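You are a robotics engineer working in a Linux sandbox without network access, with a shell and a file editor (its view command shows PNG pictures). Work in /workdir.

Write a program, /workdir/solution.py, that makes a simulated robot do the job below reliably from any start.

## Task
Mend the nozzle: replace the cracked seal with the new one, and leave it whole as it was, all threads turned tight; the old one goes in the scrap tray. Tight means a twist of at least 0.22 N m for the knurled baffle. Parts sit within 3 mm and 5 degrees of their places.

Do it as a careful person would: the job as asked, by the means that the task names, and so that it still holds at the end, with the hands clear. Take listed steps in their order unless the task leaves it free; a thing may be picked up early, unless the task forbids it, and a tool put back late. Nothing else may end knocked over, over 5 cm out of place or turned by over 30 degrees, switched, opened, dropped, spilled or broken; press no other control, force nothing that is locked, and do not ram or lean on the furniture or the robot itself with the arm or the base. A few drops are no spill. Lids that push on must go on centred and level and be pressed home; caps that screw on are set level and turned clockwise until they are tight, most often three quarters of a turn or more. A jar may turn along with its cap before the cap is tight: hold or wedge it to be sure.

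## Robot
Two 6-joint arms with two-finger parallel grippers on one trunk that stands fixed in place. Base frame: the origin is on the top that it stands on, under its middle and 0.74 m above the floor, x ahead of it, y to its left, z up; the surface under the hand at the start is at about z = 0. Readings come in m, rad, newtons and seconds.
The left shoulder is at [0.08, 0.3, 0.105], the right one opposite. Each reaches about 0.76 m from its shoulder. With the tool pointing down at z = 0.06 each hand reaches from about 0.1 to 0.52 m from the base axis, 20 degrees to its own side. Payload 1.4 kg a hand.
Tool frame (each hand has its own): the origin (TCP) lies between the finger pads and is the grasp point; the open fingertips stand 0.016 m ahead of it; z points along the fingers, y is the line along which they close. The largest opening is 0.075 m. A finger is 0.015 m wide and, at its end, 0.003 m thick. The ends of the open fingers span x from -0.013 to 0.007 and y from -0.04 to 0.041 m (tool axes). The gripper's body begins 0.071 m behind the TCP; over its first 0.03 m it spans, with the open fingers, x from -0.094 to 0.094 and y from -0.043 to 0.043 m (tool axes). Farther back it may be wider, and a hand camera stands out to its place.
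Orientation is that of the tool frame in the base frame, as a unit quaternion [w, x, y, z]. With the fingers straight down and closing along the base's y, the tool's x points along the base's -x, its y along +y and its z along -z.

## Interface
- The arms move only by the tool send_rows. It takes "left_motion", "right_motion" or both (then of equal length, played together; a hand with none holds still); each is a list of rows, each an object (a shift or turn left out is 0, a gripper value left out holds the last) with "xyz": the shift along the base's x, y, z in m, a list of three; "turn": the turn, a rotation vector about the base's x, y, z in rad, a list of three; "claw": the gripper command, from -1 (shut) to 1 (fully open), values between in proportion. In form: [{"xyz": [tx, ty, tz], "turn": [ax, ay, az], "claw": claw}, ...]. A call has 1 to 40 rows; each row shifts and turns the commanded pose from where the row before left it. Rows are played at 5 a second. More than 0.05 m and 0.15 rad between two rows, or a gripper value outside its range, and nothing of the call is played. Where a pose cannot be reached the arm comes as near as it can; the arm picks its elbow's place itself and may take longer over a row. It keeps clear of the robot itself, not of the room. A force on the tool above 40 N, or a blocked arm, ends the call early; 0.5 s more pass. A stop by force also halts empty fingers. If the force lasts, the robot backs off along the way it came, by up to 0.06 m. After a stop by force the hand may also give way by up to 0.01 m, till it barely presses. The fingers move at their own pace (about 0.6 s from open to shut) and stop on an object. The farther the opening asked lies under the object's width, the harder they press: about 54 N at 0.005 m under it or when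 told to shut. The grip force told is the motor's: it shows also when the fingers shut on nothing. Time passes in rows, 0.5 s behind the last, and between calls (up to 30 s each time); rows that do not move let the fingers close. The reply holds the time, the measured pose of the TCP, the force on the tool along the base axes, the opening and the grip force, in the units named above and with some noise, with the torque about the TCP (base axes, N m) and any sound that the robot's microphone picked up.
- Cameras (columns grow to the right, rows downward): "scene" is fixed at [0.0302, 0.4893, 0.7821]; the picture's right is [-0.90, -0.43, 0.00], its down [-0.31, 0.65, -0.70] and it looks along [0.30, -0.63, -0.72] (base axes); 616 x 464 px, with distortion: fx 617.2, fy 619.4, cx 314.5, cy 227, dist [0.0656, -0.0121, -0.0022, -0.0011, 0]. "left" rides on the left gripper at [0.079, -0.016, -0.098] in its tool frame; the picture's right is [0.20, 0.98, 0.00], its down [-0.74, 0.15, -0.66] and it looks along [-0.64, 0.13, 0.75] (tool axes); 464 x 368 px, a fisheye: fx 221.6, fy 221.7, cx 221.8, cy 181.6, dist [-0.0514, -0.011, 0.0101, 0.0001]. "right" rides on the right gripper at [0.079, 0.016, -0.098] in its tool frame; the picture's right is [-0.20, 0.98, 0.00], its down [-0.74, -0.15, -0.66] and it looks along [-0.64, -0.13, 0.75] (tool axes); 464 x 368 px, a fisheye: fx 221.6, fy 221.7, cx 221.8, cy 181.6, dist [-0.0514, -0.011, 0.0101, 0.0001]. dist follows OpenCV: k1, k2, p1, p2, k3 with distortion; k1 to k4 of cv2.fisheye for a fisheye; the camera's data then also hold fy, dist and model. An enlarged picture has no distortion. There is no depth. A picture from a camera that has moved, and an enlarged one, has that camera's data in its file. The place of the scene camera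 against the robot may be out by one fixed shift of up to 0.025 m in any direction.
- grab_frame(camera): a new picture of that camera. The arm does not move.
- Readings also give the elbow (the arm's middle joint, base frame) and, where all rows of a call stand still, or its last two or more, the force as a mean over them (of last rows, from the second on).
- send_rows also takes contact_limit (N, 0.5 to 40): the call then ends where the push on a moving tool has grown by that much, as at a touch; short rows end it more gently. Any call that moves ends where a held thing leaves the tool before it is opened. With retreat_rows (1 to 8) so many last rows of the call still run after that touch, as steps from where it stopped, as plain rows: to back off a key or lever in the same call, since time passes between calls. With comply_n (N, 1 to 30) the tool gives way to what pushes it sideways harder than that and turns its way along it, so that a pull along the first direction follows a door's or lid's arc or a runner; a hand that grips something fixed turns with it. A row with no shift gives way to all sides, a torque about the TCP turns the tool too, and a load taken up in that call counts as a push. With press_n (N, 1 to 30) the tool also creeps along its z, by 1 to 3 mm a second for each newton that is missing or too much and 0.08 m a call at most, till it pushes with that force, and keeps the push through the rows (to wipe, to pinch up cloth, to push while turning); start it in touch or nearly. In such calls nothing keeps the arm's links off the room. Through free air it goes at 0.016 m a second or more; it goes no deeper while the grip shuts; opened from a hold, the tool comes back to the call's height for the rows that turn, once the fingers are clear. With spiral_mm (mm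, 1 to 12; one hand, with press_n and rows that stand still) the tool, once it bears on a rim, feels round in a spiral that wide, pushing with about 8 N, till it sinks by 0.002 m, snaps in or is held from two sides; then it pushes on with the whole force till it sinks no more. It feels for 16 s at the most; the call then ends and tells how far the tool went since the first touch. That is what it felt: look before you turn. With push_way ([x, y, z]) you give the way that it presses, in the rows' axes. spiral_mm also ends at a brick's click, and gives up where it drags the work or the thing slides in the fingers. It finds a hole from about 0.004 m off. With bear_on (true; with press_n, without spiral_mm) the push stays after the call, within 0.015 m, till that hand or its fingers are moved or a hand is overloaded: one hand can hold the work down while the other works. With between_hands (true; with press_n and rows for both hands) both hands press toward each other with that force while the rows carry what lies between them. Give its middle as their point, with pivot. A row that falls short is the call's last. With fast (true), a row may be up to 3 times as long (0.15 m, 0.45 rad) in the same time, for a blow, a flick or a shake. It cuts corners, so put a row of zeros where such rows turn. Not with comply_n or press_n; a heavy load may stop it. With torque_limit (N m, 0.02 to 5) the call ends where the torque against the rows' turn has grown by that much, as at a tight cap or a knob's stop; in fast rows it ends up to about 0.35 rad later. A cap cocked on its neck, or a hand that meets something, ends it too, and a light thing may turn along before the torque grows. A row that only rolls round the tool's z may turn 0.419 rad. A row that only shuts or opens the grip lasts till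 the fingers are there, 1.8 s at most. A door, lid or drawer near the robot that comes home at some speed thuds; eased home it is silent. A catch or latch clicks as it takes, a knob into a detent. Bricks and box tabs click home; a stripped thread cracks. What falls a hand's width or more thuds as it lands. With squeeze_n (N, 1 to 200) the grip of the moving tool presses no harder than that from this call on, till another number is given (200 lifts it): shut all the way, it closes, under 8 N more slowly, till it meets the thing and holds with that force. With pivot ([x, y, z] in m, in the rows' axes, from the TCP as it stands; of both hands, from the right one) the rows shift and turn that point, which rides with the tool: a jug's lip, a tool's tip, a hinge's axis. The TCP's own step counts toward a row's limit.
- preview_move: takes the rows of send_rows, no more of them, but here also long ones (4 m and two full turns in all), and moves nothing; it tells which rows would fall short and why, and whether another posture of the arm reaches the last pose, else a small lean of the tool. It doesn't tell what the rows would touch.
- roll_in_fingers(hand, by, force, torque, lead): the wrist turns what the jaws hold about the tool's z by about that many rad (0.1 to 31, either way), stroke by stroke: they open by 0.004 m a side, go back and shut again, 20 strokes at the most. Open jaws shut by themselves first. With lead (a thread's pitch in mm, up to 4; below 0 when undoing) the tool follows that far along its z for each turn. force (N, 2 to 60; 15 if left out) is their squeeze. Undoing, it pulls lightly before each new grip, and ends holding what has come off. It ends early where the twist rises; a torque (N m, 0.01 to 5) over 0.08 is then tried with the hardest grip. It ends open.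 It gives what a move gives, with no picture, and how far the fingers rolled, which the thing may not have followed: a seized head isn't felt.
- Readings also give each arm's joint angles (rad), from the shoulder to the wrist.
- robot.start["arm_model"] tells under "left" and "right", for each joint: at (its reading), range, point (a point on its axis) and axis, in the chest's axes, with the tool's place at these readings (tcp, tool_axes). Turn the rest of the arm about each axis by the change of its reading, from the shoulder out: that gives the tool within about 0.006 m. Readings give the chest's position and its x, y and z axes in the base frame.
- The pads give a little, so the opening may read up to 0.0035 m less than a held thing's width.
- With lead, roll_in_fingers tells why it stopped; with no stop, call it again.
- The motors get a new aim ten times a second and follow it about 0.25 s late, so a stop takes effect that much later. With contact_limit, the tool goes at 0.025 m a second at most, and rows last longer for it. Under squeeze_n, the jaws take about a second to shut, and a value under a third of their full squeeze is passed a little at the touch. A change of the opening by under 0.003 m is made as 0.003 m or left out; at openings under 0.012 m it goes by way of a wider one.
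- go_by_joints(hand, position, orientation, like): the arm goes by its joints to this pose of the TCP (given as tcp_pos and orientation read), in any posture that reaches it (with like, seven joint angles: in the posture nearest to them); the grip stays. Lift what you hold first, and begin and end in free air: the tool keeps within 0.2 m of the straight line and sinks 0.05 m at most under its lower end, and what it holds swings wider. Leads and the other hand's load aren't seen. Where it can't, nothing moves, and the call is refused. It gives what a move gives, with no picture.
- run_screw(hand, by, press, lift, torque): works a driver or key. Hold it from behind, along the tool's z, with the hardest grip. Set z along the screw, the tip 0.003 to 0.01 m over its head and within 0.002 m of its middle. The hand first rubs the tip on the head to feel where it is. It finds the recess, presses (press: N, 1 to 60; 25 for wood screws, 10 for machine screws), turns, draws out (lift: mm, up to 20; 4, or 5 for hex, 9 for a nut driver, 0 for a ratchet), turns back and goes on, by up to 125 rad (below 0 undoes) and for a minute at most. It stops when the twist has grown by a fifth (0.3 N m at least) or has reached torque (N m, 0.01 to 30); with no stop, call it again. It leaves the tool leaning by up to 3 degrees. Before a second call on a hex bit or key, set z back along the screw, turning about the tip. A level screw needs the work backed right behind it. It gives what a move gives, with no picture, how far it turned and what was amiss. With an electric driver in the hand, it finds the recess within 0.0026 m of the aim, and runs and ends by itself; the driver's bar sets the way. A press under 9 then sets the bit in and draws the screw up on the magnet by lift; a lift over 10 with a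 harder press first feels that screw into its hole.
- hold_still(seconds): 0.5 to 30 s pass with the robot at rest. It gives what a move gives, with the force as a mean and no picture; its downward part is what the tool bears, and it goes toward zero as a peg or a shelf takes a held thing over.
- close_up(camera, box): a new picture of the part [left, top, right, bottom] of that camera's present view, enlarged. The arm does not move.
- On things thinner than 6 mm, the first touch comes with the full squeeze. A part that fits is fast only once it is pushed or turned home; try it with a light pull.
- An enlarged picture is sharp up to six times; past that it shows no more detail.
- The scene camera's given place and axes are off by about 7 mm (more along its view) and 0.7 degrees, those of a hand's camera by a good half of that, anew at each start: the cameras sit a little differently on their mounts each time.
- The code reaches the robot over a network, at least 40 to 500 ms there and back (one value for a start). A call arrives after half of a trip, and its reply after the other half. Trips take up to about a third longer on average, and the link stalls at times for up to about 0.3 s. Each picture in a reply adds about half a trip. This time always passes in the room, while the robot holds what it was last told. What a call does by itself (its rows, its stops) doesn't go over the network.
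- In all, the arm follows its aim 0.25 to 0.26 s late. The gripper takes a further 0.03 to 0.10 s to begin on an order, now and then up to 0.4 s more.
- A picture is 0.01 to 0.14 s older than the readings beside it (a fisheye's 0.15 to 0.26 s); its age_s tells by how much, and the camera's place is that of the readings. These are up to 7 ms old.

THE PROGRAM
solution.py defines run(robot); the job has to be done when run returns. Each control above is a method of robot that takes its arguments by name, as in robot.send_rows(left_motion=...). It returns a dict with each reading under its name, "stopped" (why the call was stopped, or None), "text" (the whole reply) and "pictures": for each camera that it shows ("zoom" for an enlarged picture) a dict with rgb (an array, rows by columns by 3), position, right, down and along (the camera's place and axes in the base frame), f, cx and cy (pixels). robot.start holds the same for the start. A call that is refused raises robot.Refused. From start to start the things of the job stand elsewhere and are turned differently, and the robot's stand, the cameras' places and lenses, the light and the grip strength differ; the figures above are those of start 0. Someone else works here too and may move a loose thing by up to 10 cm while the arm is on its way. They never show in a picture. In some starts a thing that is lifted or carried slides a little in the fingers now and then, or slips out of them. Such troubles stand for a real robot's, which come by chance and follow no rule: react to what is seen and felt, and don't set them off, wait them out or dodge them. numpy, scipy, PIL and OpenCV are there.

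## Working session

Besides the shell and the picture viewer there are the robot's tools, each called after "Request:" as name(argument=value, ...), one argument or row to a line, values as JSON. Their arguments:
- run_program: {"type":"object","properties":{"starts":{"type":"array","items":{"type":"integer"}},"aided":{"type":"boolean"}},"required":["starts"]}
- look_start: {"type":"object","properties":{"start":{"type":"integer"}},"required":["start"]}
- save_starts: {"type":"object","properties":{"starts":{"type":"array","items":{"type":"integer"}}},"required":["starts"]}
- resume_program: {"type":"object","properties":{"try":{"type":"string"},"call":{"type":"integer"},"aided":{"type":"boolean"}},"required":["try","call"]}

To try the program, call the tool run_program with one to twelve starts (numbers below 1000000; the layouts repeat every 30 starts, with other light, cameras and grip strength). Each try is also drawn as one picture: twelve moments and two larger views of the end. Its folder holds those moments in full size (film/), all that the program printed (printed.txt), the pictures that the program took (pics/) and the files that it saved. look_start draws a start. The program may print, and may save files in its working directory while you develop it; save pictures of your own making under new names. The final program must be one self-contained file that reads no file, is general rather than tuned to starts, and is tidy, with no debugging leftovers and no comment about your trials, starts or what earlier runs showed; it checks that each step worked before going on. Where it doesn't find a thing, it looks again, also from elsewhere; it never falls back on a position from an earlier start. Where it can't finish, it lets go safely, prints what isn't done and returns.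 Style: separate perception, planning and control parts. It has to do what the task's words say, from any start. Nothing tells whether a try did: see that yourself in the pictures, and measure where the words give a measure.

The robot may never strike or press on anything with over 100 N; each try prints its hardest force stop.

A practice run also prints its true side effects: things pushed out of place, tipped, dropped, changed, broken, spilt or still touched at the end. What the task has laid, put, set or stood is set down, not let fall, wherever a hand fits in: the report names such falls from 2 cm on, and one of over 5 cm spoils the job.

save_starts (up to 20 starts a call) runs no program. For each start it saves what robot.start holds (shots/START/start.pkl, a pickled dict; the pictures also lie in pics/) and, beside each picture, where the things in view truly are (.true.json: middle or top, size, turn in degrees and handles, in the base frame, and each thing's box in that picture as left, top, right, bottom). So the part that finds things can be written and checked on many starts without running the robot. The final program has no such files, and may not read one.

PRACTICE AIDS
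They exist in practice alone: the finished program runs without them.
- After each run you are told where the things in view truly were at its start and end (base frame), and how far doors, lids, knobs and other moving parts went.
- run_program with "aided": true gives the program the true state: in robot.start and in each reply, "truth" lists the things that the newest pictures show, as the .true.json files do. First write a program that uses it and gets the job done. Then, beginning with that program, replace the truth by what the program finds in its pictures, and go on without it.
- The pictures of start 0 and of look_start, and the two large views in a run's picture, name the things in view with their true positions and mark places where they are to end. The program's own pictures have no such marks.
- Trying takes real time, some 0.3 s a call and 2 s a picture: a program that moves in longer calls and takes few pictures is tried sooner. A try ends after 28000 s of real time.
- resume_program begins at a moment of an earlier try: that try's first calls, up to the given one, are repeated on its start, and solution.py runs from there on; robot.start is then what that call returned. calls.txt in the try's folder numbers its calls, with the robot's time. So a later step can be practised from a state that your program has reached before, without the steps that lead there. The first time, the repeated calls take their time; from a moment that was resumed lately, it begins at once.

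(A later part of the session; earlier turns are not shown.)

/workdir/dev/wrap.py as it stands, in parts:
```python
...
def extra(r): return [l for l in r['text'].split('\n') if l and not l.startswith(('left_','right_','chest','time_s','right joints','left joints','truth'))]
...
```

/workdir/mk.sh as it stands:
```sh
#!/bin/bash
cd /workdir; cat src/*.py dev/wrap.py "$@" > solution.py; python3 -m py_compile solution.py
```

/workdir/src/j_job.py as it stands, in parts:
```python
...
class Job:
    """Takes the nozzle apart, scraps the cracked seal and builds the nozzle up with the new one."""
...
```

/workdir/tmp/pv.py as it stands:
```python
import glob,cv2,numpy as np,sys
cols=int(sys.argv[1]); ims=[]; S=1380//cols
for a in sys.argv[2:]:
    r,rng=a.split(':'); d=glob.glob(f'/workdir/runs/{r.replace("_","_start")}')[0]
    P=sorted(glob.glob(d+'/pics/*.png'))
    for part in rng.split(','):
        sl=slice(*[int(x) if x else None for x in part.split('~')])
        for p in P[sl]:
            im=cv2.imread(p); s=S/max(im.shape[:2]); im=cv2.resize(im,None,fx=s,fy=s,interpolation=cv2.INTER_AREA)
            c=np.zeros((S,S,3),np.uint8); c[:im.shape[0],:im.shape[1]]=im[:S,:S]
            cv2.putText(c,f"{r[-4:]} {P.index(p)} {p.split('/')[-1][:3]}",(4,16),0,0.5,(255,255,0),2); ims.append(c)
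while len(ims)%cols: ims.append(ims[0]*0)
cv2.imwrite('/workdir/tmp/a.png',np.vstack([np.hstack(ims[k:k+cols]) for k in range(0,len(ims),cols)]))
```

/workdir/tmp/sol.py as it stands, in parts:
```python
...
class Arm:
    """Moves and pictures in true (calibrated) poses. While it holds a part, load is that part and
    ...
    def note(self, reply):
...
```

Request:
run_program(
  starts=[6007,6012,6013,6014,6015,6016,6017,6018,6019,6020,6022,6023],
)

```text
start 6007: the program ran to its end; ended at 766 s after 338 calls; force stops 0; side effects: none; picture: runs/063_start6007/film.png
truly, at the start (base frame, m): new seal middle [0.33, 0.017, 0.006], turned -49.0 degrees; flow ring middle [0.28, -0.115, 0.054], turned -90.0 degrees; pattern sleeve middle [0.28, -0.115, 0.078], turned -90.0 degrees; toothed ring middle [0.28, -0.115, 0.1], turned -90.0 degrees; knurled baffle middle [0.28, -0.115, 0.114], turned -90.0 degrees; cracked seal middle [0.28, -0.115, 0.042], turned -90.0 degrees; scrap tray top [0.285, -0.355, 0.004], turned -90.0 degrees; leaflet middle [0.518, -0.204, 0.133], turned -83.0 degrees; scrap tray middle [0.285, -0.355, 0.015], turned -90.0 degrees
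truly, at the end (base frame, m): new seal middle [0.28, -0.115, 0.041], turned -8.0 degrees; flow ring middle [0.28, -0.116, 0.054], turned -92.0 degrees; pattern sleeve middle [0.279, -0.116, 0.078], turned -91.0 degrees; toothed ring middle [0.281, -0.115, 0.1], turned -92.0 degrees; knurled baffle middle [0.28, -0.115, 0.114], turned -153.0 degrees; cracked seal middle [0.284, -0.363, 0.01], turned -132.0 degrees; scrap tray top [0.284, -0.362, 0.004], turned -90.0 degrees; scrap tray middle [0.284, -0.362, 0.015], turned -90.0 degrees; leaflet middle [0.518, -0.204, 0.133], turned -83.0 degrees; gauge rest middle [0.325, 0.75, 0.01], turned -90.0 degrees
The nozzle is mended.

start 6012: the program ran to its end; ended at 650 s after 361 calls; force stops 0; side effects: none; picture: runs/063_start6012/film.png
truly, at the start (base frame, m): new seal middle [0.202, 0.129, 0.006], turned -68.0 degrees; flow ring middle [0.28, -0.065, 0.054], turned -90.0 degrees; pattern sleeve middle [0.28, -0.065, 0.078], turned -90.0 degrees; toothed ring middle [0.28, -0.065, 0.1], turned -90.0 degrees; knurled baffle middle [0.28, -0.065, 0.114], turned -90.0 degrees; cracked seal middle [0.28, -0.065, 0.042], turned -90.0 degrees; scrap tray top [0.285, -0.305, 0.004], turned -90.0 degrees; scrap tray middle [0.285, -0.305, 0.015], turned -90.0 degrees; leaflet middle [0.588, -0.103, 0.133], turned -97.0 degrees
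truly, at the end (base frame, m): new seal middle [0.28, -0.065, 0.041], turned -28.0 degrees; flow ring middle [0.279, -0.065, 0.054], turned -89.0 degrees; pattern sleeve middle [0.28, -0.066, 0.078], turned -88.0 degrees; toothed ring middle [0.279, -0.066, 0.1], turned -88.0 degrees; knurled baffle middle [0.28, -0.065, 0.114], turned -141.0 degrees; cracked seal middle [0.283, -0.311, 0.01], turned -136.0 degrees; scrap tray top [0.285, -0.309, 0.004], turned -90.0 degrees; scrap tray middle [0.285, -0.309, 0.015], turned -90.0 degrees; leaflet middle [0.588, -0.103, 0.133], turned -97.0 degrees; gauge rest middle [0.325, 0.8, 0.01], turned -90.0 degrees
The nozzle is mended.

start 6013: the program ran to its end; ended at 669 s after 372 calls; force stops 0; side effects: none; picture: runs/063_start6013/film.png
truly, at the start (base frame, m): new seal middle [0.231, 0.076, 0.006], turned 169.0 degrees; flow ring middle [0.23, -0.065, 0.054], turned -90.0 degrees; pattern sleeve middle [0.23, -0.065, 0.078], turned -90.0 degrees; toothed ring middle [0.23, -0.065, 0.1], turned -90.0 degrees; knurled baffle middle [0.23, -0.065, 0.114], turned -90.0 degrees; cracked seal middle [0.23, -0.065, 0.042], turned -90.0 degrees; scrap tray top [0.235, -0.305, 0.004], turned -90.0 degrees; scrap tray middle [0.235, -0.305, 0.015], turned -90.0 degrees; leaflet middle [0.528, 0.061, 0.133], turned -102.0 degrees
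truly, at the end (base frame, m): new seal middle [0.23, -0.065, 0.041], turned -138.0 degrees; flow ring middle [0.23, -0.066, 0.054], turned -90.0 degrees; pattern sleeve middle [0.23, -0.065, 0.078], turned -90.0 degrees; toothed ring middle [0.231, -0.066, 0.1], turned -90.0 degrees; knurled baffle middle [0.23, -0.065, 0.114], turned -152.0 degrees; cracked seal middle [0.235, -0.307, 0.01], turned -143.0 degrees; scrap tray top [0.235, -0.305, 0.004], turned -90.0 degrees; scrap tray middle [0.235, -0.305, 0.015], turned -90.0 degrees
Trying to put on the new seal: the new seal is no longer where it was.
The nozzle is mended.

start 6014: the program ran to its end; ended at 816 s after 372 calls; force stops 0; side effects: none; picture: runs/063_start6014/film.png
truly, at the start (base frame, m): new seal middle [0.368, -0.246, 0.006], turned -36.0 degrees; flow ring middle [0.315, -0.131, 0.054], turned -45.0 degrees; pattern sleeve middle [0.315, -0.131, 0.078], turned -45.0 degrees; toothed ring middle [0.315, -0.131, 0.1], turned -45.0 degrees; knurled baffle middle [0.315, -0.131, 0.114], turned -45.0 degrees; cracked seal middle [0.315, -0.131, 0.042], turned -45.0 degrees; scrap tray top [0.488, -0.297, 0.004], turned -45.0 degrees; scrap tray middle [0.488, -0.297, 0.015], turned -45.0 degrees; leaflet middle [0.507, 0.064, 0.133], turned -65.0 degrees
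truly, at the end (base frame, m): new seal middle [0.314, -0.131, 0.041], turned -78.0 degrees; flow ring middle [0.315, -0.131, 0.054], turned -44.0 degrees; pattern sleeve middle [0.315, -0.131, 0.078], turned -45.0 degrees; toothed ring middle [0.315, -0.132, 0.1], turned -41.0 degrees; knurled baffle middle [0.315, -0.131, 0.114], turned -106.0 degrees; cracked seal middle [0.468, -0.277, 0.01], turned -48.0 degrees; scrap tray top [0.486, -0.294, 0.004], turned -45.0 degrees; scrap tray middle [0.486, -0.294, 0.015], turned -45.0 degrees; leaflet middle [0.507, 0.064, 0.133], turned -65.0 degrees
Trying to put the cracked seal in the scrap tray: the cracked seal is not in the tray.
Trying to put on the knurled baffle: the knurled baffle catches on the stem.
The nozzle is mended.

start 6015: the program ran to its end; ended at 249 s after 150 calls; force stops 0; side effects: none; picture: runs/063_start6015/film.png
truly, at the start (base frame, m): new seal middle [0.246, -0.015, 0.006], turned -168.0 degrees; flow ring middle [0.315, -0.131, 0.054], turned -45.0 degrees; pattern sleeve middle [0.315, -0.131, 0.078], turned -45.0 degrees; toothed ring middle [0.315, -0.131, 0.1], turned -45.0 degrees; knurled baffle middle [0.315, -0.131, 0.114], turned -45.0 degrees; cracked seal middle [0.315, -0.131, 0.042], turned -45.0 degrees; scrap tray top [0.488, -0.297, 0.004], turned -45.0 degrees; scrap tray middle [0.488, -0.297, 0.015], turned -45.0 degrees; leaflet middle [0.466, 0.049, 0.133], turned -36.0 degrees
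truly, at the end (base frame, m): new seal middle [0.246, -0.015, 0.006], turned -168.0 degrees; flow ring middle [0.315, -0.131, 0.054], turned -45.0 degrees; pattern sleeve middle [0.315, -0.131, 0.078], turned -45.0 degrees; toothed ring middle [0.315, -0.131, 0.1], turned -45.0 degrees; knurled baffle middle [0.315, -0.131, 0.114], turned -45.0 degrees; cracked seal middle [0.315, -0.131, 0.042], turned -45.0 degrees; scrap tray top [0.488, -0.297, 0.004], turned -45.0 degrees; scrap tray middle [0.488, -0.297, 0.015], turned -45.0 degrees; leaflet middle [0.466, 0.049, 0.133], turned -36.0 degrees
Trying to take off the knurled baffle: the fingers did not get hold of the knurled baffle.
Trying to take off the knurled baffle: the fingers did not get hold of the knurled baffle.
Trying to take off the knurled baffle: the fingers did not get hold of the knurled baffle.
Trying to take off the knurled baffle: the fingers did not get hold of the knurled baffle.
Trying to take off the knurled baffle: the fingers did not get hold of the knurled baffle.
Trying to take off the knurled baffle: the fingers did not get hold of the knurled baffle.
Trying to take off the knurled baffle: the fingers did not get hold of the knurled baffle.
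Trying to take off the knurled baffle: the fingers did not get hold of the knurled baffle.
Stopped: no way was found to take off the knurled baffle. Not done: take off the knurled baffle; take off the toothed ring; take off the pattern sleeve; take off the flow ring; put the cracked seal in the scrap tray; put on the new seal; put on the flow ring; put on the pattern sleeve; put on the toothed ring; put on the knurled baffle; turn the baffle tight; see that the cracked seal is still in the tray.

start 6016: the program ran to its end; ended at 761 s after 352 calls; force stops 0; side effects: none; picture: runs/063_start6016/film.png
truly, at the start (base frame, m): new seal middle [0.194, 0.097, 0.006], turned 165.0 degrees; flow ring middle [0.23, -0.065, 0.054], turned -90.0 degrees; pattern sleeve middle [0.23, -0.065, 0.078], turned -90.0 degrees; toothed ring middle [0.23, -0.065, 0.1], turned -90.0 degrees; knurled baffle middle [0.23, -0.065, 0.114], turned -90.0 degrees; cracked seal middle [0.23, -0.065, 0.042], turned -90.0 degrees; scrap tray top [0.235, -0.305, 0.004], turned -90.0 degrees; scrap tray middle [0.235, -0.305, 0.015], turned -90.0 degrees; leaflet middle [0.512, -0.126, 0.133], turned -104.0 degrees
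truly, at the end (base frame, m): new seal middle [0.23, -0.065, 0.041], turned -140.0 degrees; flow ring middle [0.23, -0.064, 0.054], turned -91.0 degrees; pattern sleeve middle [0.23, -0.064, 0.078], turned -89.0 degrees; toothed ring middle [0.229, -0.065, 0.1], turned -90.0 degrees; knurled baffle middle [0.23, -0.065, 0.114], turned 172.0 degrees; cracked seal middle [0.231, -0.312, 0.01], turned -144.0 degrees; scrap tray top [0.234, -0.31, 0.004], turned -90.0 degrees; scrap tray middle [0.234, -0.31, 0.015], turned -90.0 degrees; leaflet middle [0.512, -0.126, 0.133], turned -104.0 degrees
The nozzle is mended.

start 6017: the program ran to its end; ended at 723 s after 369 calls; force stops 0; side effects: none; picture: runs/063_start6017/film.png
truly, at the start (base frame, m): new seal middle [0.154, 0.039, 0.006], turned -137.0 degrees; flow ring middle [0.315, -0.131, 0.054], turned -45.0 degrees; pattern sleeve middle [0.315, -0.131, 0.078], turned -45.0 degrees; toothed ring middle [0.315, -0.131, 0.1], turned -45.0 degrees; knurled baffle middle [0.315, -0.131, 0.114], turned -45.0 degrees; cracked seal middle [0.315, -0.131, 0.042], turned -45.0 degrees; scrap tray top [0.488, -0.297, 0.004], turned -45.0 degrees; scrap tray middle [0.488, -0.297, 0.015], turned -45.0 degrees; leaflet middle [0.496, 0.034, 0.133], turned -46.0 degrees
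truly, at the end (base frame, m): new seal middle [0.314, -0.131, 0.041], turned -104.0 degrees; flow ring middle [0.315, -0.132, 0.054], turned -44.0 degrees; pattern sleeve middle [0.314, -0.131, 0.078], turned -43.0 degrees; toothed ring middle [0.314, -0.131, 0.1], turned -44.0 degrees; knurled baffle middle [0.315, -0.131, 0.114], turned 137.0 degrees; cracked seal middle [0.482, -0.293, 0.01], turned -47.0 degrees; scrap tray top [0.488, -0.297, 0.004], turned -45.0 degrees; scrap tray middle [0.488, -0.297, 0.015], turned -45.0 degrees; leaflet middle [0.496, 0.034, 0.133], turned -46.0 degrees
The nozzle is mended.

start 6018: the program ran to its end; ended at 676 s after 345 calls; force stops 0; side effects: none; picture: runs/063_start6018/film.png
truly, at the start (base frame, m): new seal middle [0.169, -0.072, 0.006], turned 105.0 degrees; flow ring middle [0.315, -0.131, 0.054], turned -45.0 degrees; pattern sleeve middle [0.315, -0.131, 0.078], turned -45.0 degrees; toothed ring middle [0.315, -0.131, 0.1], turned -45.0 degrees; knurled baffle middle [0.315, -0.131, 0.114], turned -45.0 degrees; cracked seal middle [0.315, -0.131, 0.042], turned -45.0 degrees; scrap tray top [0.488, -0.297, 0.004], turned -45.0 degrees; scrap tray middle [0.488, -0.297, 0.015], turned -45.0 degrees; leaflet middle [0.511, 0.125, 0.133], turned -46.0 degrees
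truly, at the end (base frame, m): new seal middle [0.314, -0.131, 0.041], turned 139.0 degrees; flow ring middle [0.315, -0.13, 0.054], turned -44.0 degrees; pattern sleeve middle [0.314, -0.131, 0.078], turned -43.0 degrees; toothed ring middle [0.314, -0.132, 0.1], turned -44.0 degrees; knurled baffle middle [0.315, -0.131, 0.114], turned -97.0 degrees; cracked seal middle [0.486, -0.299, 0.01], turned -47.0 degrees; scrap tray top [0.489, -0.299, 0.004], turned -45.0 degrees; scrap tray middle [0.489, -0.299, 0.015], turned -45.0 degrees
The nozzle is mended.

start 6019: the program ran to its end; ended at 792 s after 371 calls; force stops 0; side effects: none; picture: runs/063_start6019/film.png
truly, at the start (base frame, m): new seal middle [0.379, -0.094, 0.006], turned 168.0 degrees; flow ring middle [0.23, -0.115, 0.054], turned -90.0 degrees; pattern sleeve middle [0.23, -0.115, 0.078], turned -90.0 degrees; toothed ring middle [0.23, -0.115, 0.1], turned -90.0 degrees; knurled baffle middle [0.23, -0.115, 0.114], turned -90.0 degrees; scrap tray top [0.235, -0.355, 0.004], turned -90.0 degrees; scrap tray middle [0.235, -0.355, 0.015], turned -90.0 degrees; leaflet middle [0.552, -0.046, 0.133], turned -86.0 degrees
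truly, at the end (base frame, m): new seal middle [0.229, -0.115, 0.041], turned -145.0 degrees; flow ring middle [0.23, -0.115, 0.054], turned -89.0 degrees; pattern sleeve middle [0.23, -0.116, 0.078], turned 44.0 degrees; toothed ring middle [0.229, -0.115, 0.1], turned -89.0 degrees; knurled baffle middle [0.23, -0.115, 0.114], turned -143.0 degrees; cracked seal middle [0.234, -0.359, 0.01], turned -137.0 degrees; scrap tray top [0.234, -0.36, 0.004], turned -90.0 degrees; scrap tray middle [0.234, -0.36, 0.015], turned -90.0 degrees; leaflet middle [0.552, -0.046, 0.133], turned -86.0 degrees
Trying to take off the pattern sleeve: the pattern sleeve is not between the fingers.
The nozzle is mended.

start 6020: the program ran to its end; ended at 777 s after 369 calls; force stops 0; side effects: none; picture: runs/063_start6020/film.png
truly, at the start (base frame, m): new seal middle [0.229, 0.067, 0.006], turned -37.0 degrees; flow ring middle [0.28, -0.115, 0.054], turned -90.0 degrees; pattern sleeve middle [0.28, -0.115, 0.078], turned -90.0 degrees; toothed ring middle [0.28, -0.115, 0.1], turned -90.0 degrees; knurled baffle middle [0.28, -0.115, 0.114], turned -90.0 degrees; cracked seal middle [0.28, -0.115, 0.042], turned -90.0 degrees; scrap tray top [0.285, -0.355, 0.004], turned -90.0 degrees; scrap tray middle [0.285, -0.355, 0.015], turned -90.0 degrees; leaflet middle [0.588, -0.096, 0.133], turned -86.0 degrees
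truly, at the end (base frame, m): new seal middle [0.279, -0.115, 0.041], turned 6.0 degrees; flow ring middle [0.28, -0.116, 0.054], turned -91.0 degrees; pattern sleeve middle [0.28, -0.116, 0.078], turned -90.0 degrees; toothed ring middle [0.281, -0.115, 0.1], turned -92.0 degrees; knurled baffle middle [0.28, -0.115, 0.114], turned -146.0 degrees; cracked seal middle [0.285, -0.356, 0.01], turned -133.0 degrees; scrap tray top [0.285, -0.355, 0.004], turned -90.0 degrees; scrap tray middle [0.285, -0.355, 0.015], turned -90.0 degrees; gauge rest middle [0.325, 0.75, 0.01], turned -90.0 degrees; leaflet middle [0.588, -0.096, 0.133], turned -86.0 degrees
Trying to put on the new seal: the new seal is no longer where it was.
The nozzle is mended.

start 6022: the program ran to its end; ended at 768 s after 366 calls; force stops 0; side effects: none; picture: runs/063_start6022/film.png
truly, at the start (base frame, m): new seal middle [0.152, -0.034, 0.006], turned 122.0 degrees; flow ring middle [0.28, -0.065, 0.054], turned -90.0 degrees; pattern sleeve middle [0.28, -0.065, 0.078], turned -90.0 degrees; toothed ring middle [0.28, -0.065, 0.1], turned -90.0 degrees; knurled baffle middle [0.28, -0.065, 0.114], turned -90.0 degrees; cracked seal middle [0.28, -0.065, 0.042], turned -90.0 degrees; scrap tray top [0.285, -0.305, 0.004], turned -90.0 degrees; scrap tray middle [0.285, -0.305, 0.015], turned -90.0 degrees; leaflet middle [0.595, -0.064, 0.133], turned -94.0 degrees
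truly, at the end (base frame, m): new seal middle [0.28, -0.065, 0.041], turned 169.0 degrees; flow ring middle [0.28, -0.066, 0.054], turned -89.0 degrees; pattern sleeve middle [0.28, -0.065, 0.078], turned -70.0 degrees; toothed ring middle [0.279, -0.066, 0.1], turned -87.0 degrees; knurled baffle middle [0.28, -0.065, 0.114], turned -151.0 degrees; cracked seal middle [0.285, -0.313, 0.01], turned -134.0 degrees; scrap tray top [0.284, -0.311, 0.004], turned -90.0 degrees; scrap tray middle [0.284, -0.311, 0.015], turned -90.0 degrees; gauge rest middle [0.325, 0.8, 0.01], turned -90.0 degrees; leaflet middle [0.595, -0.064, 0.133], turned -94.0 degrees
Trying to take off the pattern sleeve: the pattern sleeve is not between the fingers.
The nozzle is mended.

start 6023: the program ran to its end; ended at 685 s after 362 calls; force stops 0; side effects: none; picture: runs/063_start6023/film.png
truly, at the start (base frame, m): new seal middle [0.207, 0.0, 0.006], turned 138.0 degrees; flow ring middle [0.23, -0.115, 0.054], turned -90.0 degrees; pattern sleeve middle [0.23, -0.115, 0.078], turned -90.0 degrees; toothed ring middle [0.23, -0.115, 0.1], turned -90.0 degrees; knurled baffle middle [0.23, -0.115, 0.114], turned -90.0 degrees; cracked seal middle [0.23, -0.115, 0.042], turned -90.0 degrees; scrap tray top [0.235, -0.355, 0.004], turned -90.0 degrees; scrap tray middle [0.235, -0.355, 0.015], turned -90.0 degrees; leaflet middle [0.522, -0.079, 0.133], turned -94.0 degrees
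truly, at the end (base frame, m): new seal middle [0.231, -0.115, 0.041], turned -175.0 degrees; flow ring middle [0.23, -0.116, 0.054], turned -89.0 degrees; pattern sleeve middle [0.229, -0.116, 0.078], turned -89.0 degrees; toothed ring middle [0.229, -0.115, 0.1], turned -87.0 degrees; knurled baffle middle [0.23, -0.115, 0.114], turned -148.0 degrees; cracked seal middle [0.233, -0.363, 0.01], turned -135.0 degrees; scrap tray top [0.234, -0.362, 0.004], turned -90.0 degrees; scrap tray middle [0.234, -0.362, 0.015], turned -90.0 degrees; leaflet middle [0.522, -0.079, 0.133], turned -94.0 degrees
The nozzle is mended.
```

```bash
cd /workdir; sed -n 28,62p runs/063_start6015/calls.txt | tr '\n' ';'; cat > tmp/x2.py <<'E'
def _short():
    jinit=Job.__init__
    def g(job,r): jinit(job,r); del job.steps[4:]; LIMIT[0]=170
    Job.__init__=g
    call=Arm.call
    def c(a,control,**k):
        r=call(a,control,**k)
        if 'squeeze_n' in k: note('   shut',k['squeeze_n'],r['right_finger_gap'],r['right_grasp_force'],r['right_force'],r['right_tcp_pos'],r['stopped'],extra(r))
        return r
    Arm.call=c
_short()
E
./mk.sh tmp/x2.py; python tmp/pv.py 5 063_6015:-10~
```

```text
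28 63.5 s preview_move;29 69.0 s send_rows;30 69.2 s grab_frame;31 69.4 s close_up;32 70.4 s preview_move;33 71.4 s send_rows;34 75.1 s send_rows;35 75.2 s close_up;36 76.5 s send_rows;37 76.6 s close_up;38 78.7 s send_rows;39 81.1 s send_rows;40 82.2 s send_rows;41 84.0 s send_rows;42 85.2 s send_rows;43 86.5 s send_rows;44 87.8 s send_rows;45 88.6 s send_rows;46 90.3 s send_rows;47 91.1 s send_rows;48 96.4 s send_rows;49 96.6 s close_up;50 97.8 s send_rows;51 97.9 s close_up;52 99.7 s send_rows;53 102.1 s send_rows;54 103.2 s send_rows;55 105.0 s send_rows;56 106.2 s send_rows;57 107.5 s send_rows;58 108.5 s send_rows;59 109.3 s send_rows;60 111.0 s send_rows;61 111.8 s send_rows;62 117.1 s send_rows;
```

View /workdir/tmp/a.png

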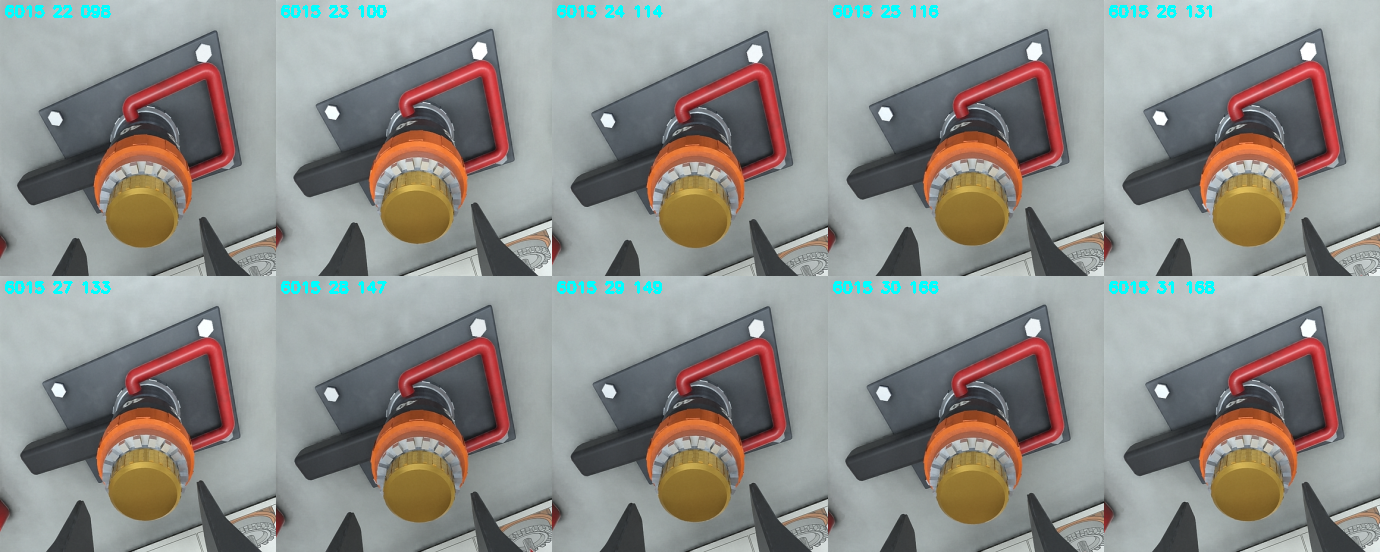

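Request:
run_program(
  starts=[6015],
  aided=true,
)

```text
start 6015: the program ran to its end; ended at 171 s after 75 calls; force stops 0; side effects: none; picture: runs/064_start6015/film.png
truly, at the start (base frame, m): new seal middle [0.246, -0.015, 0.006], turned -168.0 degrees; flow ring middle [0.315, -0.131, 0.054], turned -45.0 degrees; pattern sleeve middle [0.315, -0.131, 0.078], turned -45.0 degrees; toothed ring middle [0.315, -0.131, 0.1], turned -45.0 degrees; knurled baffle middle [0.315, -0.131, 0.114], turned -45.0 degrees; cracked seal middle [0.315, -0.131, 0.042], turned -45.0 degrees; scrap tray top [0.488, -0.297, 0.004], turned -45.0 degrees; scrap tray middle [0.488, -0.297, 0.015], turned -45.0 degrees; leaflet middle [0.466, 0.049, 0.133], turned -36.0 degrees
truly, at the end (base frame, m): new seal middle [0.246, -0.015, 0.006], turned -168.0 degrees; flow ring middle [0.315, -0.131, 0.055], turned -45.0 degrees; pattern sleeve middle [0.315, -0.131, 0.078], turned -45.0 degrees; toothed ring middle [0.315, -0.131, 0.1], turned -45.0 degrees; knurled baffle middle [0.315, -0.131, 0.118], turned 171.0 degrees; cracked seal middle [0.315, -0.131, 0.042], turned -45.0 degrees; scrap tray top [0.488, -0.297, 0.004], turned -45.0 degrees; leaflet middle [0.466, 0.049, 0.133], turned -36.0 degrees; scrap tray middle [0.488, -0.297, 0.015], turned -45.0 degrees
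^^^^^^^^^^^^^^^^^^^^^^^^^^
  File "solution.py", line 1715, in grip_for_stroke
    arm.grip(part, place @ upright((0, 0, 0), roll), squeeze)
    ~~~~~~~~^^^^^^^^^^^^^^^^^^^^^^^^^^^^^^^^^^^^^^^^^^^^^^^^^
  File "solution.py", line 1886, in g
    r=f(self,*a,**k); after(self,r,*a,**k); return r
  File "solution.py", line 1257, in grip
    self.note(self.call("send_rows", **shut, squeeze_n=squeeze or part.squeeze))
              ~~~~~~~~~^^^^^^^^^^^^^^^^^^^^^^^^^^^^^^^^^^^^^^^^^^^^^^^^^^^^^^^^
  File "solution.py", line 1956, in c
    r=call(a,control,**k)
  File "solution.py", line 1158, in call
    return getattr(self.robot, control)(**arguments)
           ~~~~~~~~~~~~~~~~~~~~~~~~~~~~^^^^^^^^^^^^^
  File "solution.py", line 1873, in g
    if CLOCK[1]>LIMIT[0]: raise RuntimeError('dev time limit')
                          ^^^^^^^^^^^^^^^^^^^^^^^^^^^^^^^^^^^^
RuntimeError: dev time limit

calls 75 pics 16 sim 171 cpu 19
```

```bash
cd /workdir && sed -n '/dq \[/,$p' runs/064_start6015/dev.txt | cut -c1-220 | head -28
```

```text
[ 34   65.4]    dq [ 0.01  0.26  0.18 -0.97  2.57  2.96] nozzle [ 317.2 -129.2   -0.1] tilt[0. 0.] yaw -46 true[ 315. -131.   47.] yaw -45.0 tilt 0 leaflet [414.7 -25.7  -0.1] tilt[0. 0.] yaw 53 true[466.  49.   0.] yaw 
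[ 35   65.4] == put_aside knurled baffle
[ 35   65.4] == take_off knurled baffle
[ 38   71.6]    fit #14 nozzle 0.83 [ 316.6 -129.6   -0.4] tilt[0.1 0. ] yaw -46 T0 
[ 38   71.6]    fit #14 knurled baffle 0.78 [ 316.6 -129.6  105.7] tilt[0.5 0.3] yaw -46 T1 true[ 315. -131.  106.] yaw -45.0 tilt 0
[ 40   73.0]    fit #15 nozzle 0.83 [ 316.5 -128.5   -0.3] tilt[-0.  0.] yaw -46 T0 
[ 41   75.4] short -1.5 p[ 315.5 -127.9  122.2] tilt[ 0.  -0.1] yaw 33.7 f[4.2 1.9 1.5] tq[-0.02  0.07  0.06] gap 54.9 gf 0.1
[ 41   75.4] == unscrew knurled baffle
[ 44   81.1]    shut 30 0.0364 28.7 [2.3, 1.0, -0.3] [0.3114, -0.1268, 0.1244] None []
[ 44   81.1] grip       p[ 316.2 -126.3  123.1] tilt[-0.  -0.4] yaw -75.6 f[ 2.3  1.  -0.3] tq[0.08 0.1  0.02] gap 36.4 gf 28.7
[ 49   95.8]    shut 30 0.0364 29.0 [0.9, 0.9, 0.4] [0.312, -0.1286, 0.125] None []
[ 49   95.8] grip       p[ 316.7 -128.1  123.7] tilt[ 0.  -0.1] yaw -75.3 f[0.9 0.9 0.4] tq[-0.14  0.22  0.09] gap 36.4 gf 29.0
[ 54  110.5]    shut 30 0.0357 28.4 [0.0, 0.3, -0.1] [0.3118, -0.1278, 0.1261] None []
[ 54  110.5] grip       p[ 316.5 -127.3  124.8] tilt[ 0.1 -0.2] yaw -75.0 f[ 0.   0.3 -0.1] tq[ 0.13 -0.2   0.04] gap 35.7 gf 28.4
[ 59  125.3]    shut 30 0.036 29.2 [-2.0, -0.3, -0.3] [0.312, -0.1272, 0.128] None []
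[ 59  125.3] grip       p[ 316.7 -126.7  126.7] tilt[ 0.  -0.1] yaw -76.0 f[-2.  -0.3 -0.3] tq[-0.08  0.21  0.02] gap 36.0 gf 29.2
[ 64  140.2]    shut 30 0.0364 28.6 [-2.6, -1.6, 0.5] [0.3119, -0.1277, 0.1274] None []
[ 64  140.2] grip       p[ 316.6 -127.2  126.1] tilt[-0.1 -0.1] yaw -75.5 f[-2.6 -1.6  0.5] tq[0.01 0.02 0.01] gap 36.4 gf 28.6
[ 69  155.1]    shut 30 0.0364 28.8 [0.5, -0.7, -0.6] [0.3115, -0.1272, 0.129] None []
[ 69  155.1] grip       p[ 316.3 -126.7  127.7] tilt[ 0.1 -0.2] yaw -75.3 f[ 0.5 -0.7 -0.6] tq[-0.03  0.18  0.09] gap 36.4 gf 28.8
[ 71  163.4]    stop send_rows {'fast': False, 'contact_limit': 10} ['stopped in row 4 (right hand): the force on the tool changed'] z 0.1266 f [2.7, 1.5, 1.8] gap 0.0364
```

```bash
cd /workdir && cat > solution.py <<'E'
def run(robot):
    r=robot.start
    print({k:r[k] for k in ('right_tcp_pos','right_finger_gap','right_grasp_force','right_force')})
    robot.close_up(camera='right',box=[150,80,320,220])
    for dz in (0.001,)*4:
        robot.send_rows(right_motion=[{'claw':0.5}])
        robot.send_rows(right_motion=[{'xyz':[0,0,dz]},{}])
        r=robot.send_rows(right_motion=[{'claw':-1}]*4,squeeze_n=30)
        print({k:r[k] for k in ('right_tcp_pos','right_finger_gap')})
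E
```

```text
(no output)
```

Request:
resume_program(
  try="063_start6015",
  call=43,
)

```text
start 6015: the program ran to its end; ended at 104 s after 13 calls; force stops 0; side effects: nz baffle is still touched; picture: runs/065_start6015/film.png
truly, at the start (base frame, m): new seal middle [0.246, -0.015, 0.006], turned -168.0 degrees; flow ring middle [0.315, -0.131, 0.054], turned -45.0 degrees; pattern sleeve middle [0.315, -0.131, 0.078], turned -45.0 degrees; toothed ring middle [0.315, -0.131, 0.1], turned -45.0 degrees; knurled baffle middle [0.315, -0.131, 0.114], turned -45.0 degrees; cracked seal middle [0.315, -0.131, 0.042], turned -45.0 degrees; scrap tray top [0.488, -0.297, 0.004], turned -45.0 degrees; scrap tray middle [0.488, -0.297, 0.015], turned -45.0 degrees; leaflet middle [0.466, 0.049, 0.133], turned -36.0 degrees
truly, at the end (base frame, m): new seal middle [0.246, -0.015, 0.006], turned -168.0 degrees; flow ring middle [0.315, -0.131, 0.054], turned -45.0 degrees; pattern sleeve middle [0.315, -0.131, 0.078], turned -45.0 degrees; toothed ring middle [0.315, -0.131, 0.1], turned -45.0 degrees; knurled baffle middle [0.315, -0.131, 0.114], turned -45.0 degrees; cracked seal middle [0.315, -0.131, 0.042], turned -45.0 degrees; scrap tray top [0.488, -0.297, 0.004], turned -45.0 degrees; leaflet middle [0.466, 0.049, 0.133], turned -36.0 degrees; scrap tray middle [0.488, -0.297, 0.015], turned -45.0 degrees
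{'right_tcp_pos': [0.3111, -0.1252, 0.1218], 'right_finger_gap': 0.0469, 'right_grasp_force': 27.0, 'right_force': [0.2, 0.6, 0.6]}
{'right_tcp_pos': [0.3113, -0.125, 0.1229], 'right_finger_gap': 0.0469}
{'right_tcp_pos': [0.3115, -0.1257, 0.1241], 'right_finger_gap': 0.0367}
{'right_tcp_pos': [0.3114, -0.1255, 0.1245], 'right_finger_gap': 0.0367}
{'right_tcp_pos': [0.311, -0.1253, 0.126], 'right_finger_gap': 0.0367}
```

```bash
cd /workdir && cp bak/solution_v11.py solution.py; python - <<'E'
import cv2,glob
p=sorted(glob.glob('/workdir/runs/065_start6015/pics/*zoom.png'))[-1]; im=cv2.imread(p); cv2.imwrite('/workdir/tmp/a.png',cv2.resize(im,None,fx=560/im.shape[1],fy=560/im.shape[1]))
E
```

```text
(no output)
```

View /workdir/tmp/a.png

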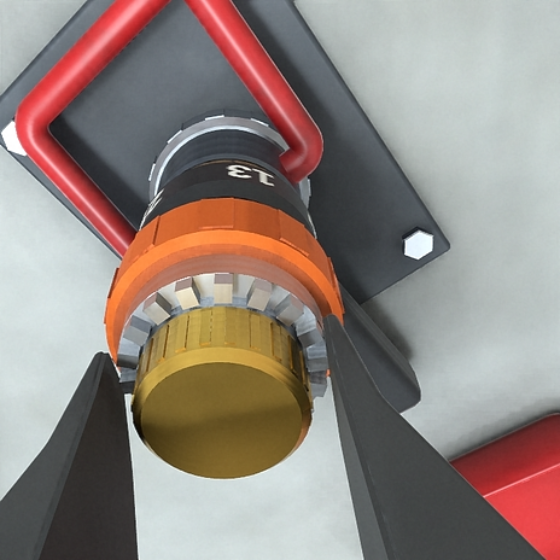

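```bash
cd /workdir && ls src bak && wc -l src/*.py && cat src/*.py | diff - solution.py && cat src/g_plan.py
```

```text
bak:
solution_034.py
solution_040.py
solution_043.py
solution_048.py
solution_v11.py
src_v1
src_v10
src_v11
src_v2
src_v3
src_v4
src_v5
src_v6
src_v7
src_v8
src_v9

src:
a_geometry.py
b_shapes.py
c_fit.py
d_search.py
e_things.py
f_reach.py
g_plan.py
h_arm.py
i_eyes.py
j_job.py
  133 src/a_geometry.py
  119 src/b_shapes.py
  156 src/c_fit.py
  103 src/d_search.py
  180 src/e_things.py
  177 src/f_reach.py
  256 src/g_plan.py
  161 src/h_arm.py
  244 src/i_eyes.py
  321 src/j_job.py
 1850 total
# ======================================================================================
# Planning, part 2: what stands where, and where the hand and the parts can go
# ======================================================================================

ROOM = 0.012
LEANS = np.arange(-180, 180, 5) * DEG
STRONGEST_LEAN = 52 * DEG
TURNS = np.arange(-180, 180, 15) * DEG
WIDEST_ROLL = 106 * DEG


def signed_gap(beyond):
    return np.linalg.norm(np.maximum(beyond, 0), axis=-1) + np.minimum(beyond.max(-1), 0)


def box_gap(points, place, low, high):
    local = apply(inv(place), points)
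    return signed_gap(np.maximum(np.array(low) - local, local - high))


def post_gap(points, place, radius, top):
    local = apply(inv(place), points)
    from_axis = np.hypot(local[..., 0], local[..., 1])
    return signed_gap(np.stack([from_axis - radius, abs(local[..., 2] - top / 2) - top / 2], -1))


def tray_gap(points, place):
    """Distance to the tray's walls."""
    local = apply(inv(place), points)
    from_wall = abs(signed_gap(abs(local[..., :2]) - TRAY_SIZE[:2] / 2 + TRAY_TAPER)) - TRAY_TAPER
    return signed_gap(np.stack([from_wall, local[..., 2] - TRAY_SIZE[2]], -1))


def hand_points(opening):
    """Points on the outside of the fingers, the gripper's body, its camera and the wrist, in the tool frame."""
    finger = np.array([(7, 36, -57), (7, 8, -12), (7, 3, 16), (-6, 3, 16), (-40, 10, -23), (-95, 25, -50),
                       (-95, 0, -50), (-40, 0, -23), (-6, 0, 16), (7, 0, 16)]) * MM
    body = np.array([(20, 45, -71), (-94, 45, -71), (-94, -45, -71), (20, -45, -71), (20, 16, -110), (88, 16, -92),
                     (88, 30, -92), (102, 30, -108), (102, 2, -108), (88, 2, -92)]) * MM
    lines = [beside(finger, opening, -1), beside(finger, opening, 1), body]
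    points = [np.linspace(a, b, int(np.linalg.norm(b - a) / 0.012) + 2)
              for line in lines for a, b in zip(line, line[1:])]
    wrist = [polar((0, 0), radius, turn, z)
             for radius, z in ((0.035, -0.13), (0.08, -0.18), (0.07, -0.27)) for turn in TURNS[::3]]
    return np.vstack(points + wrist)


class Bench:
    """What is known of the table: the nozzle and the parts on its stem, the places of the loose things,
    and spots where something unseen was in the way."""

    def __init__(self, shoulders):
        self.shoulders = [shift(*point[:2]) for point in shoulders]
        self.nozzle, self.leaflet = None, None
        self.stack = list(WORN_STACK)
        self.places = {}
        self.barred = []

    def board(self):
        return self.leaflet @ pose(rot(Y * LEAFLET_LEAN))

    def gap_to_robot(self, points):
        right, left = self.shoulders
        gaps = [box_gap(points, place, (-0.04, -0.105, -1), (0.04, 0.105, 0.01)) for place in (right, left)]
        return np.min(gaps + [post_gap(points, place, 0.06, 1) for place in (right, left, np.eye(4))], 0)

    def gap_to_leaflet(self, points):
        if self.leaflet is None:
            return np.full(points.shape[:-1], np.inf)
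        half = LEAFLET_WIDTH / 2 + 0.015
        return box_gap(points, self.board(), (-0.003, -half, 0), (0.2, half, LEAFLET_LENGTH))

    def gap_to_nozzle(self, points):
        boxes = [((-0.07, -0.05, -1), (0.07, 0.05, 0.006)), ((0, -0.012, -1), (0.113, 0.012, 0.033)),
                 ((-0.065, -0.038, -1), (-0.055, 0.038, 0.022)),
                 ((-0.06, -0.038, -1), (0, -0.028, 0.028)), ((-0.06, 0.028, -1), (0, 0.038, 0.028))]
        posts = [(0.027, 0.036), (0.015, STEM_TOP), (0.004, STUD_TOP)]
        posts += [(part.radius, part.seat + part.height) for part in self.stack]
        return np.min([box_gap(points, self.nozzle, *box) for box in boxes]
                      + [post_gap(points, self.nozzle, *post) for post in posts], 0)

    def gap(self, points, but=None):
        """The distance from each point to the nearest thing, the table aside."""
        gaps = [self.gap_to_robot(points), self.gap_to_leaflet(points)]
        if self.nozzle is not None:
            gaps.append(self.gap_to_nozzle(points))
        for thing, place in self.places.items():
            if thing is not but:
                gaps.append(tray_gap(points, place) if thing is TRAY else
                            post_gap(points, place, thing.radius, thing.height))
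        return np.min(gaps, 0)

    def chances(self, thing):
        """How well each cell of the table might hold a lost thing: a part may also have fallen on the plate."""
        free = self.gap(TABLE + Z * 0.005) > 0.3 * thing.radius
        on_plate = (apply(inv(self.nozzle), TABLE)[..., :2] ** 2).sum(-1)
        return np.where(free, 1.0, 0.4 * (thing is not TRAY) * (on_plate > 0.035 ** 2) * (on_plate < 0.12 ** 2))

    def in_tray(self, part):
        if part not in self.places:
            return False
        place = inv(self.places[TRAY]) @ self.places[part]
        within = np.all(abs(part.middle(place)[:2]) < TRAY_SIZE[:2] / 2 - 0.01)
        return within and part.lowest(place) < TRAY_FLOOR + 0.008

    def depth_on_table(self, points):
        """How far each point lies inside the ring of things that are known to stand on the table."""
        feet = [corners(place, 0.036, 0.1, 0, 0) for place in self.shoulders] + [corners(self.nozzle, 0.07, 0.05, 0, 0)]
        feet += [corners(place, 0.06, 0.045, 0, 0) if thing is TRAY else place[None, :3, 3]
                 for thing, place in self.places.items()]
        if self.leaflet is not None:
            feet.append(corners(self.leaflet, 0, LEAFLET_WIDTH / 2 - 0.03, 0, 0))
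        sides = ConvexHull(np.vstack(feet)[:, :2]).equations
        return -(points[..., :2] @ sides[:, :2].T + sides[:, 2]).max(-1)


def grasp_on(part, place, turn=0.0, lean=0.0):
    """The tool's pose on a part, turned about the part's axis and leaned about the line that the fingers
    close along. The fingertips reach past the part's waist, but stay above what it rests on."""
    tips = place @ hand_at(Z * part.waist, turn, lean) @ shift(0.001, 0, 0.01)
    too_low = part.lowest(place) + 2 * MM - (tips[2, 3] - 0.007 * abs(tips[2, 0]))
    return shift(z=max(too_low, 0)) @ tips @ inv(FINGERTIPS)


def pinch_on(part, place, turn, side):
    """The tool's pose on the two faces of a part, coming over its rim at this turn about its axis."""
    middle = place @ upright(Z * part.height / 2, turn) @ pose(rot(X * side * np.pi / 2))
    return middle @ shift(z=0.019 - part.radius) @ inv(FINGERTIPS)


class Planner:
    """Chooses the hand's poses for looking, taking and setting down. may_go tells whether the robot
    would let the arm go to a pose; balked holds the grasps that have been tried since one last worked."""

    def __init__(self, reach, bench, may_go):
        self.reach, self.bench, self.may_go = reach, bench, may_go
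        self.balked = []

    def roll(self, T):
        return abs(wrap(yaw_of_hand(T) - self.reach.bearing(T)))

    def on_axis(self, nozzle, height):
        """A place on the stem's axis that faces away from the shoulder."""
        return nozzle @ upright(Z * height, self.reach.bearing(nozzle) - heading(nozzle[:3, 0]))

    def risk(self, T, room):
        """The cost of want of room, which grows with each grasp that fails, and of trying such a grasp again."""
        again = sum(np.linalg.norm(gap_between(T, other) * [15, 15, 15, 1, 1, 1]) < 0.35 for other in self.balked)
        return (200 + 800 * len(self.balked)) * max(ROOM - room, 0) + 10 * again

    def cheapest(self, options, part, floor, hand):
        """Of these (cost, tool pose) pairs, the best pose in reach at which these points of the hand have room."""
        body, way_down = hand[:, 2] < -0.02, Z * np.array([0, 0.02, 0.05, 0.09])[:, None, None]
        queue, asked = sorted((cost, False, k, T) for k, (cost, T) in enumerate(options)), 0
        while queue and asked < 60:
            cost, measured, k, T = heapq.heappop(queue)
            if not measured:
                points = apply(T, hand)
                if self.roll(T) < WIDEST_ROLL and points[body, 2].min() > floor + 3 * MM:
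                    room = self.bench.gap(points + way_down, but=part).min()
                    if room > -3 * MM:
                        heapq.heappush(queue, (cost + self.risk(T, room), True, k, T))
            elif self.reach.allows(T) and self.reach.allows(shift(z=0.015) @ T):
                asked += 1
                if self.may_go(T):
                    return T
        raise Trouble(f"there is no room for the hand with the {part.name}")

    def grasp(self, part, place, turns=TURNS, tight=False):
        """How to take a loose part: from its top as nearly as can be, and as the hand held it before.
        In a tight spot the grasp is shallower, and the fingers' ends are left to feel their way."""
        options, hand = [], hand_points(part.opening)
        steepest = STRONGEST_LEAN if tight or abs(place[2, 2]) > 0.5 else 32 * DEG
        for turn, lean in itertools.product(turns, LEANS):
            T = grasp_on(part, place, turn, lean) @ shift(z=-4 * MM * tight)
            tilt = tilt_of(T @ FINGERS_DOWN)
            if tilt < steepest and abs(T[2, 1]) < 0.17:
                options.append((8 * abs(lean) + tilt + 0.3 * self.roll(T) + 0.4 * abs(turn) * (place[2, 2] > 0.99), T))
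        return self.cheapest(options, part, min(part.lowest(place), 0.008), hand[hand[:, 2] < 0] if tight else hand)

    def pinch(self, part, place):
        """How to take a part that stands on its rim by its faces. It will do if the shut fingers have room."""
        options = []
        for turn, side in itertools.product(LEANS, (-1, 1)):
            T = pinch_on(part, place, turn, side)
            tilt = tilt_of(T @ FINGERS_DOWN)
            if tilt < STRONGEST_LEAN:
                options.append((tilt + 0.3 * self.roll(T), T))
        return self.cheapest(options, part, 0.0, hand_points(part.height))

    def taking(self, part, place):
        """The first way to take a loose part that there is room for."""
        for way in (self.grasp, self.pinch):
            with contextlib.suppress(Trouble):
                return way(part, place)
        return self.grasp(part, place, tight=True)

    def laying(self, part, held, spots):
        """The tool's pose that rests the held part on one of these (cost, spot): on its foot if the hand can
        lean so far, else squarely on its rim, else on its top. It may come down on a face edge first."""
        options, square = [], wrap(lean_on(held) + np.arange(4) * np.pi / 2)
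        leans = [0.0] if by_faces(held) else [lean for lean in [*square, *LEANS] if abs(lean) < STRONGEST_LEAN]
        for lean in leans:
            place = part.resting(hand_at(np.zeros(3), 0, lean) @ held, np.zeros(3))
            quarters = round(tilt_of(place) / (np.pi / 2))
            askew = abs(tilt_of(place) - quarters * np.pi / 2)
            quarters %= 2 if part is OLD_SEAL else 3
            if askew < (6 if quarters == 1 else 45) * DEG:
                for yaw, (cost, spot) in itertools.product(TURNS[::2], spots):
                    roll = abs(wrap(yaw - heading(spot - self.reach.base)))
                    if roll < WIDEST_ROLL:
                        goal = upright(spot, yaw) @ place @ inv(held)
                        options.append((cost + 8 * quarters + 6 * askew + 0.4 * roll, goal))
        return self.cheapest(options, part, spots[0][1][2], hand_points(part.opening))

    def parking(self, part, held):
        """The tool's pose that stands the held part on a free spot of the table: near the nozzle, and
        well away from the robot's body and the table's edges."""
        bench, base = self.bench, self.reach.base
        spots = TABLE[::4, ::4].reshape(-1, 3)
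        distance = np.linalg.norm((spots - base)[:, :2], axis=1)
        spots = spots[(distance > 0.17) & (distance < 0.42)]
        gap = bench.gap(spots + Z * 0.005) - part.radius
        if TRAY in bench.places:
            gap = np.minimum(gap, box_gap(spots, bench.places[TRAY], -TRAY_SIZE / 2, TRAY_SIZE / 2) - part.radius)
        for spot in bench.barred:
            gap = np.minimum(gap, np.linalg.norm((spots - spot)[:, :2], axis=1) - 0.05 - part.radius)
        depth = bench.depth_on_table(spots) - part.radius
        cost = (3 * np.linalg.norm(spots - bench.nozzle[:3, 3], axis=1)
                + 5 * np.maximum(0.2 - bench.gap_to_robot(spots), 0)
                + 60 * np.maximum(0.04 - gap, 0) + 60 * np.maximum(0.025 - depth, 0))
        usable = [i for i in np.argsort(cost) if gap[i] > 0.012 and depth[i] > 0]
        if not usable:
            raise Trouble(f"there is no free spot for the {part.name}")
        return self.laying(part, held, [(cost[i], spots[i]) for i in usable[:40] + usable[40:400:8]])

    def scrapping(self, part, held):
        """The tool's pose that lays the held part in the tray."""
        tray = self.bench.places[TRAY]
        return self.laying(part, held, [(10 * abs(x), apply(tray, (x, 0, TRAY_FLOOR))) for x in (-0.02, 0, 0.02)])

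    def has_room(self, T):
        return self.bench.gap(apply(T, hand_points(FULL_OPENING))).min() > ROOM and self.may_go(T)

    def lookout(self, place):
        """A pose from which the camera sees a place: over it, or where there is no room, back from it or aside."""
        bearing, farthest = self.reach.bearing(place), np.clip(self.reach.distance(place) - 0.02, 0.18, 0.5)
        ways = itertools.product(np.arange(0, farthest - 0.175, 0.02), (0, 0.2, 0.4, 0.6))
        for back, aside in sorted(ways, key=lambda way: way[0] + 0.3 * way[1]):
            over = polar(self.reach.base, farthest - back, bearing - aside * np.sign(bearing), TRAVEL_HEIGHT)
            T = self.reach.leaned(hand_at(over, bearing))
            if self.has_room(T):
                break
        return T
```

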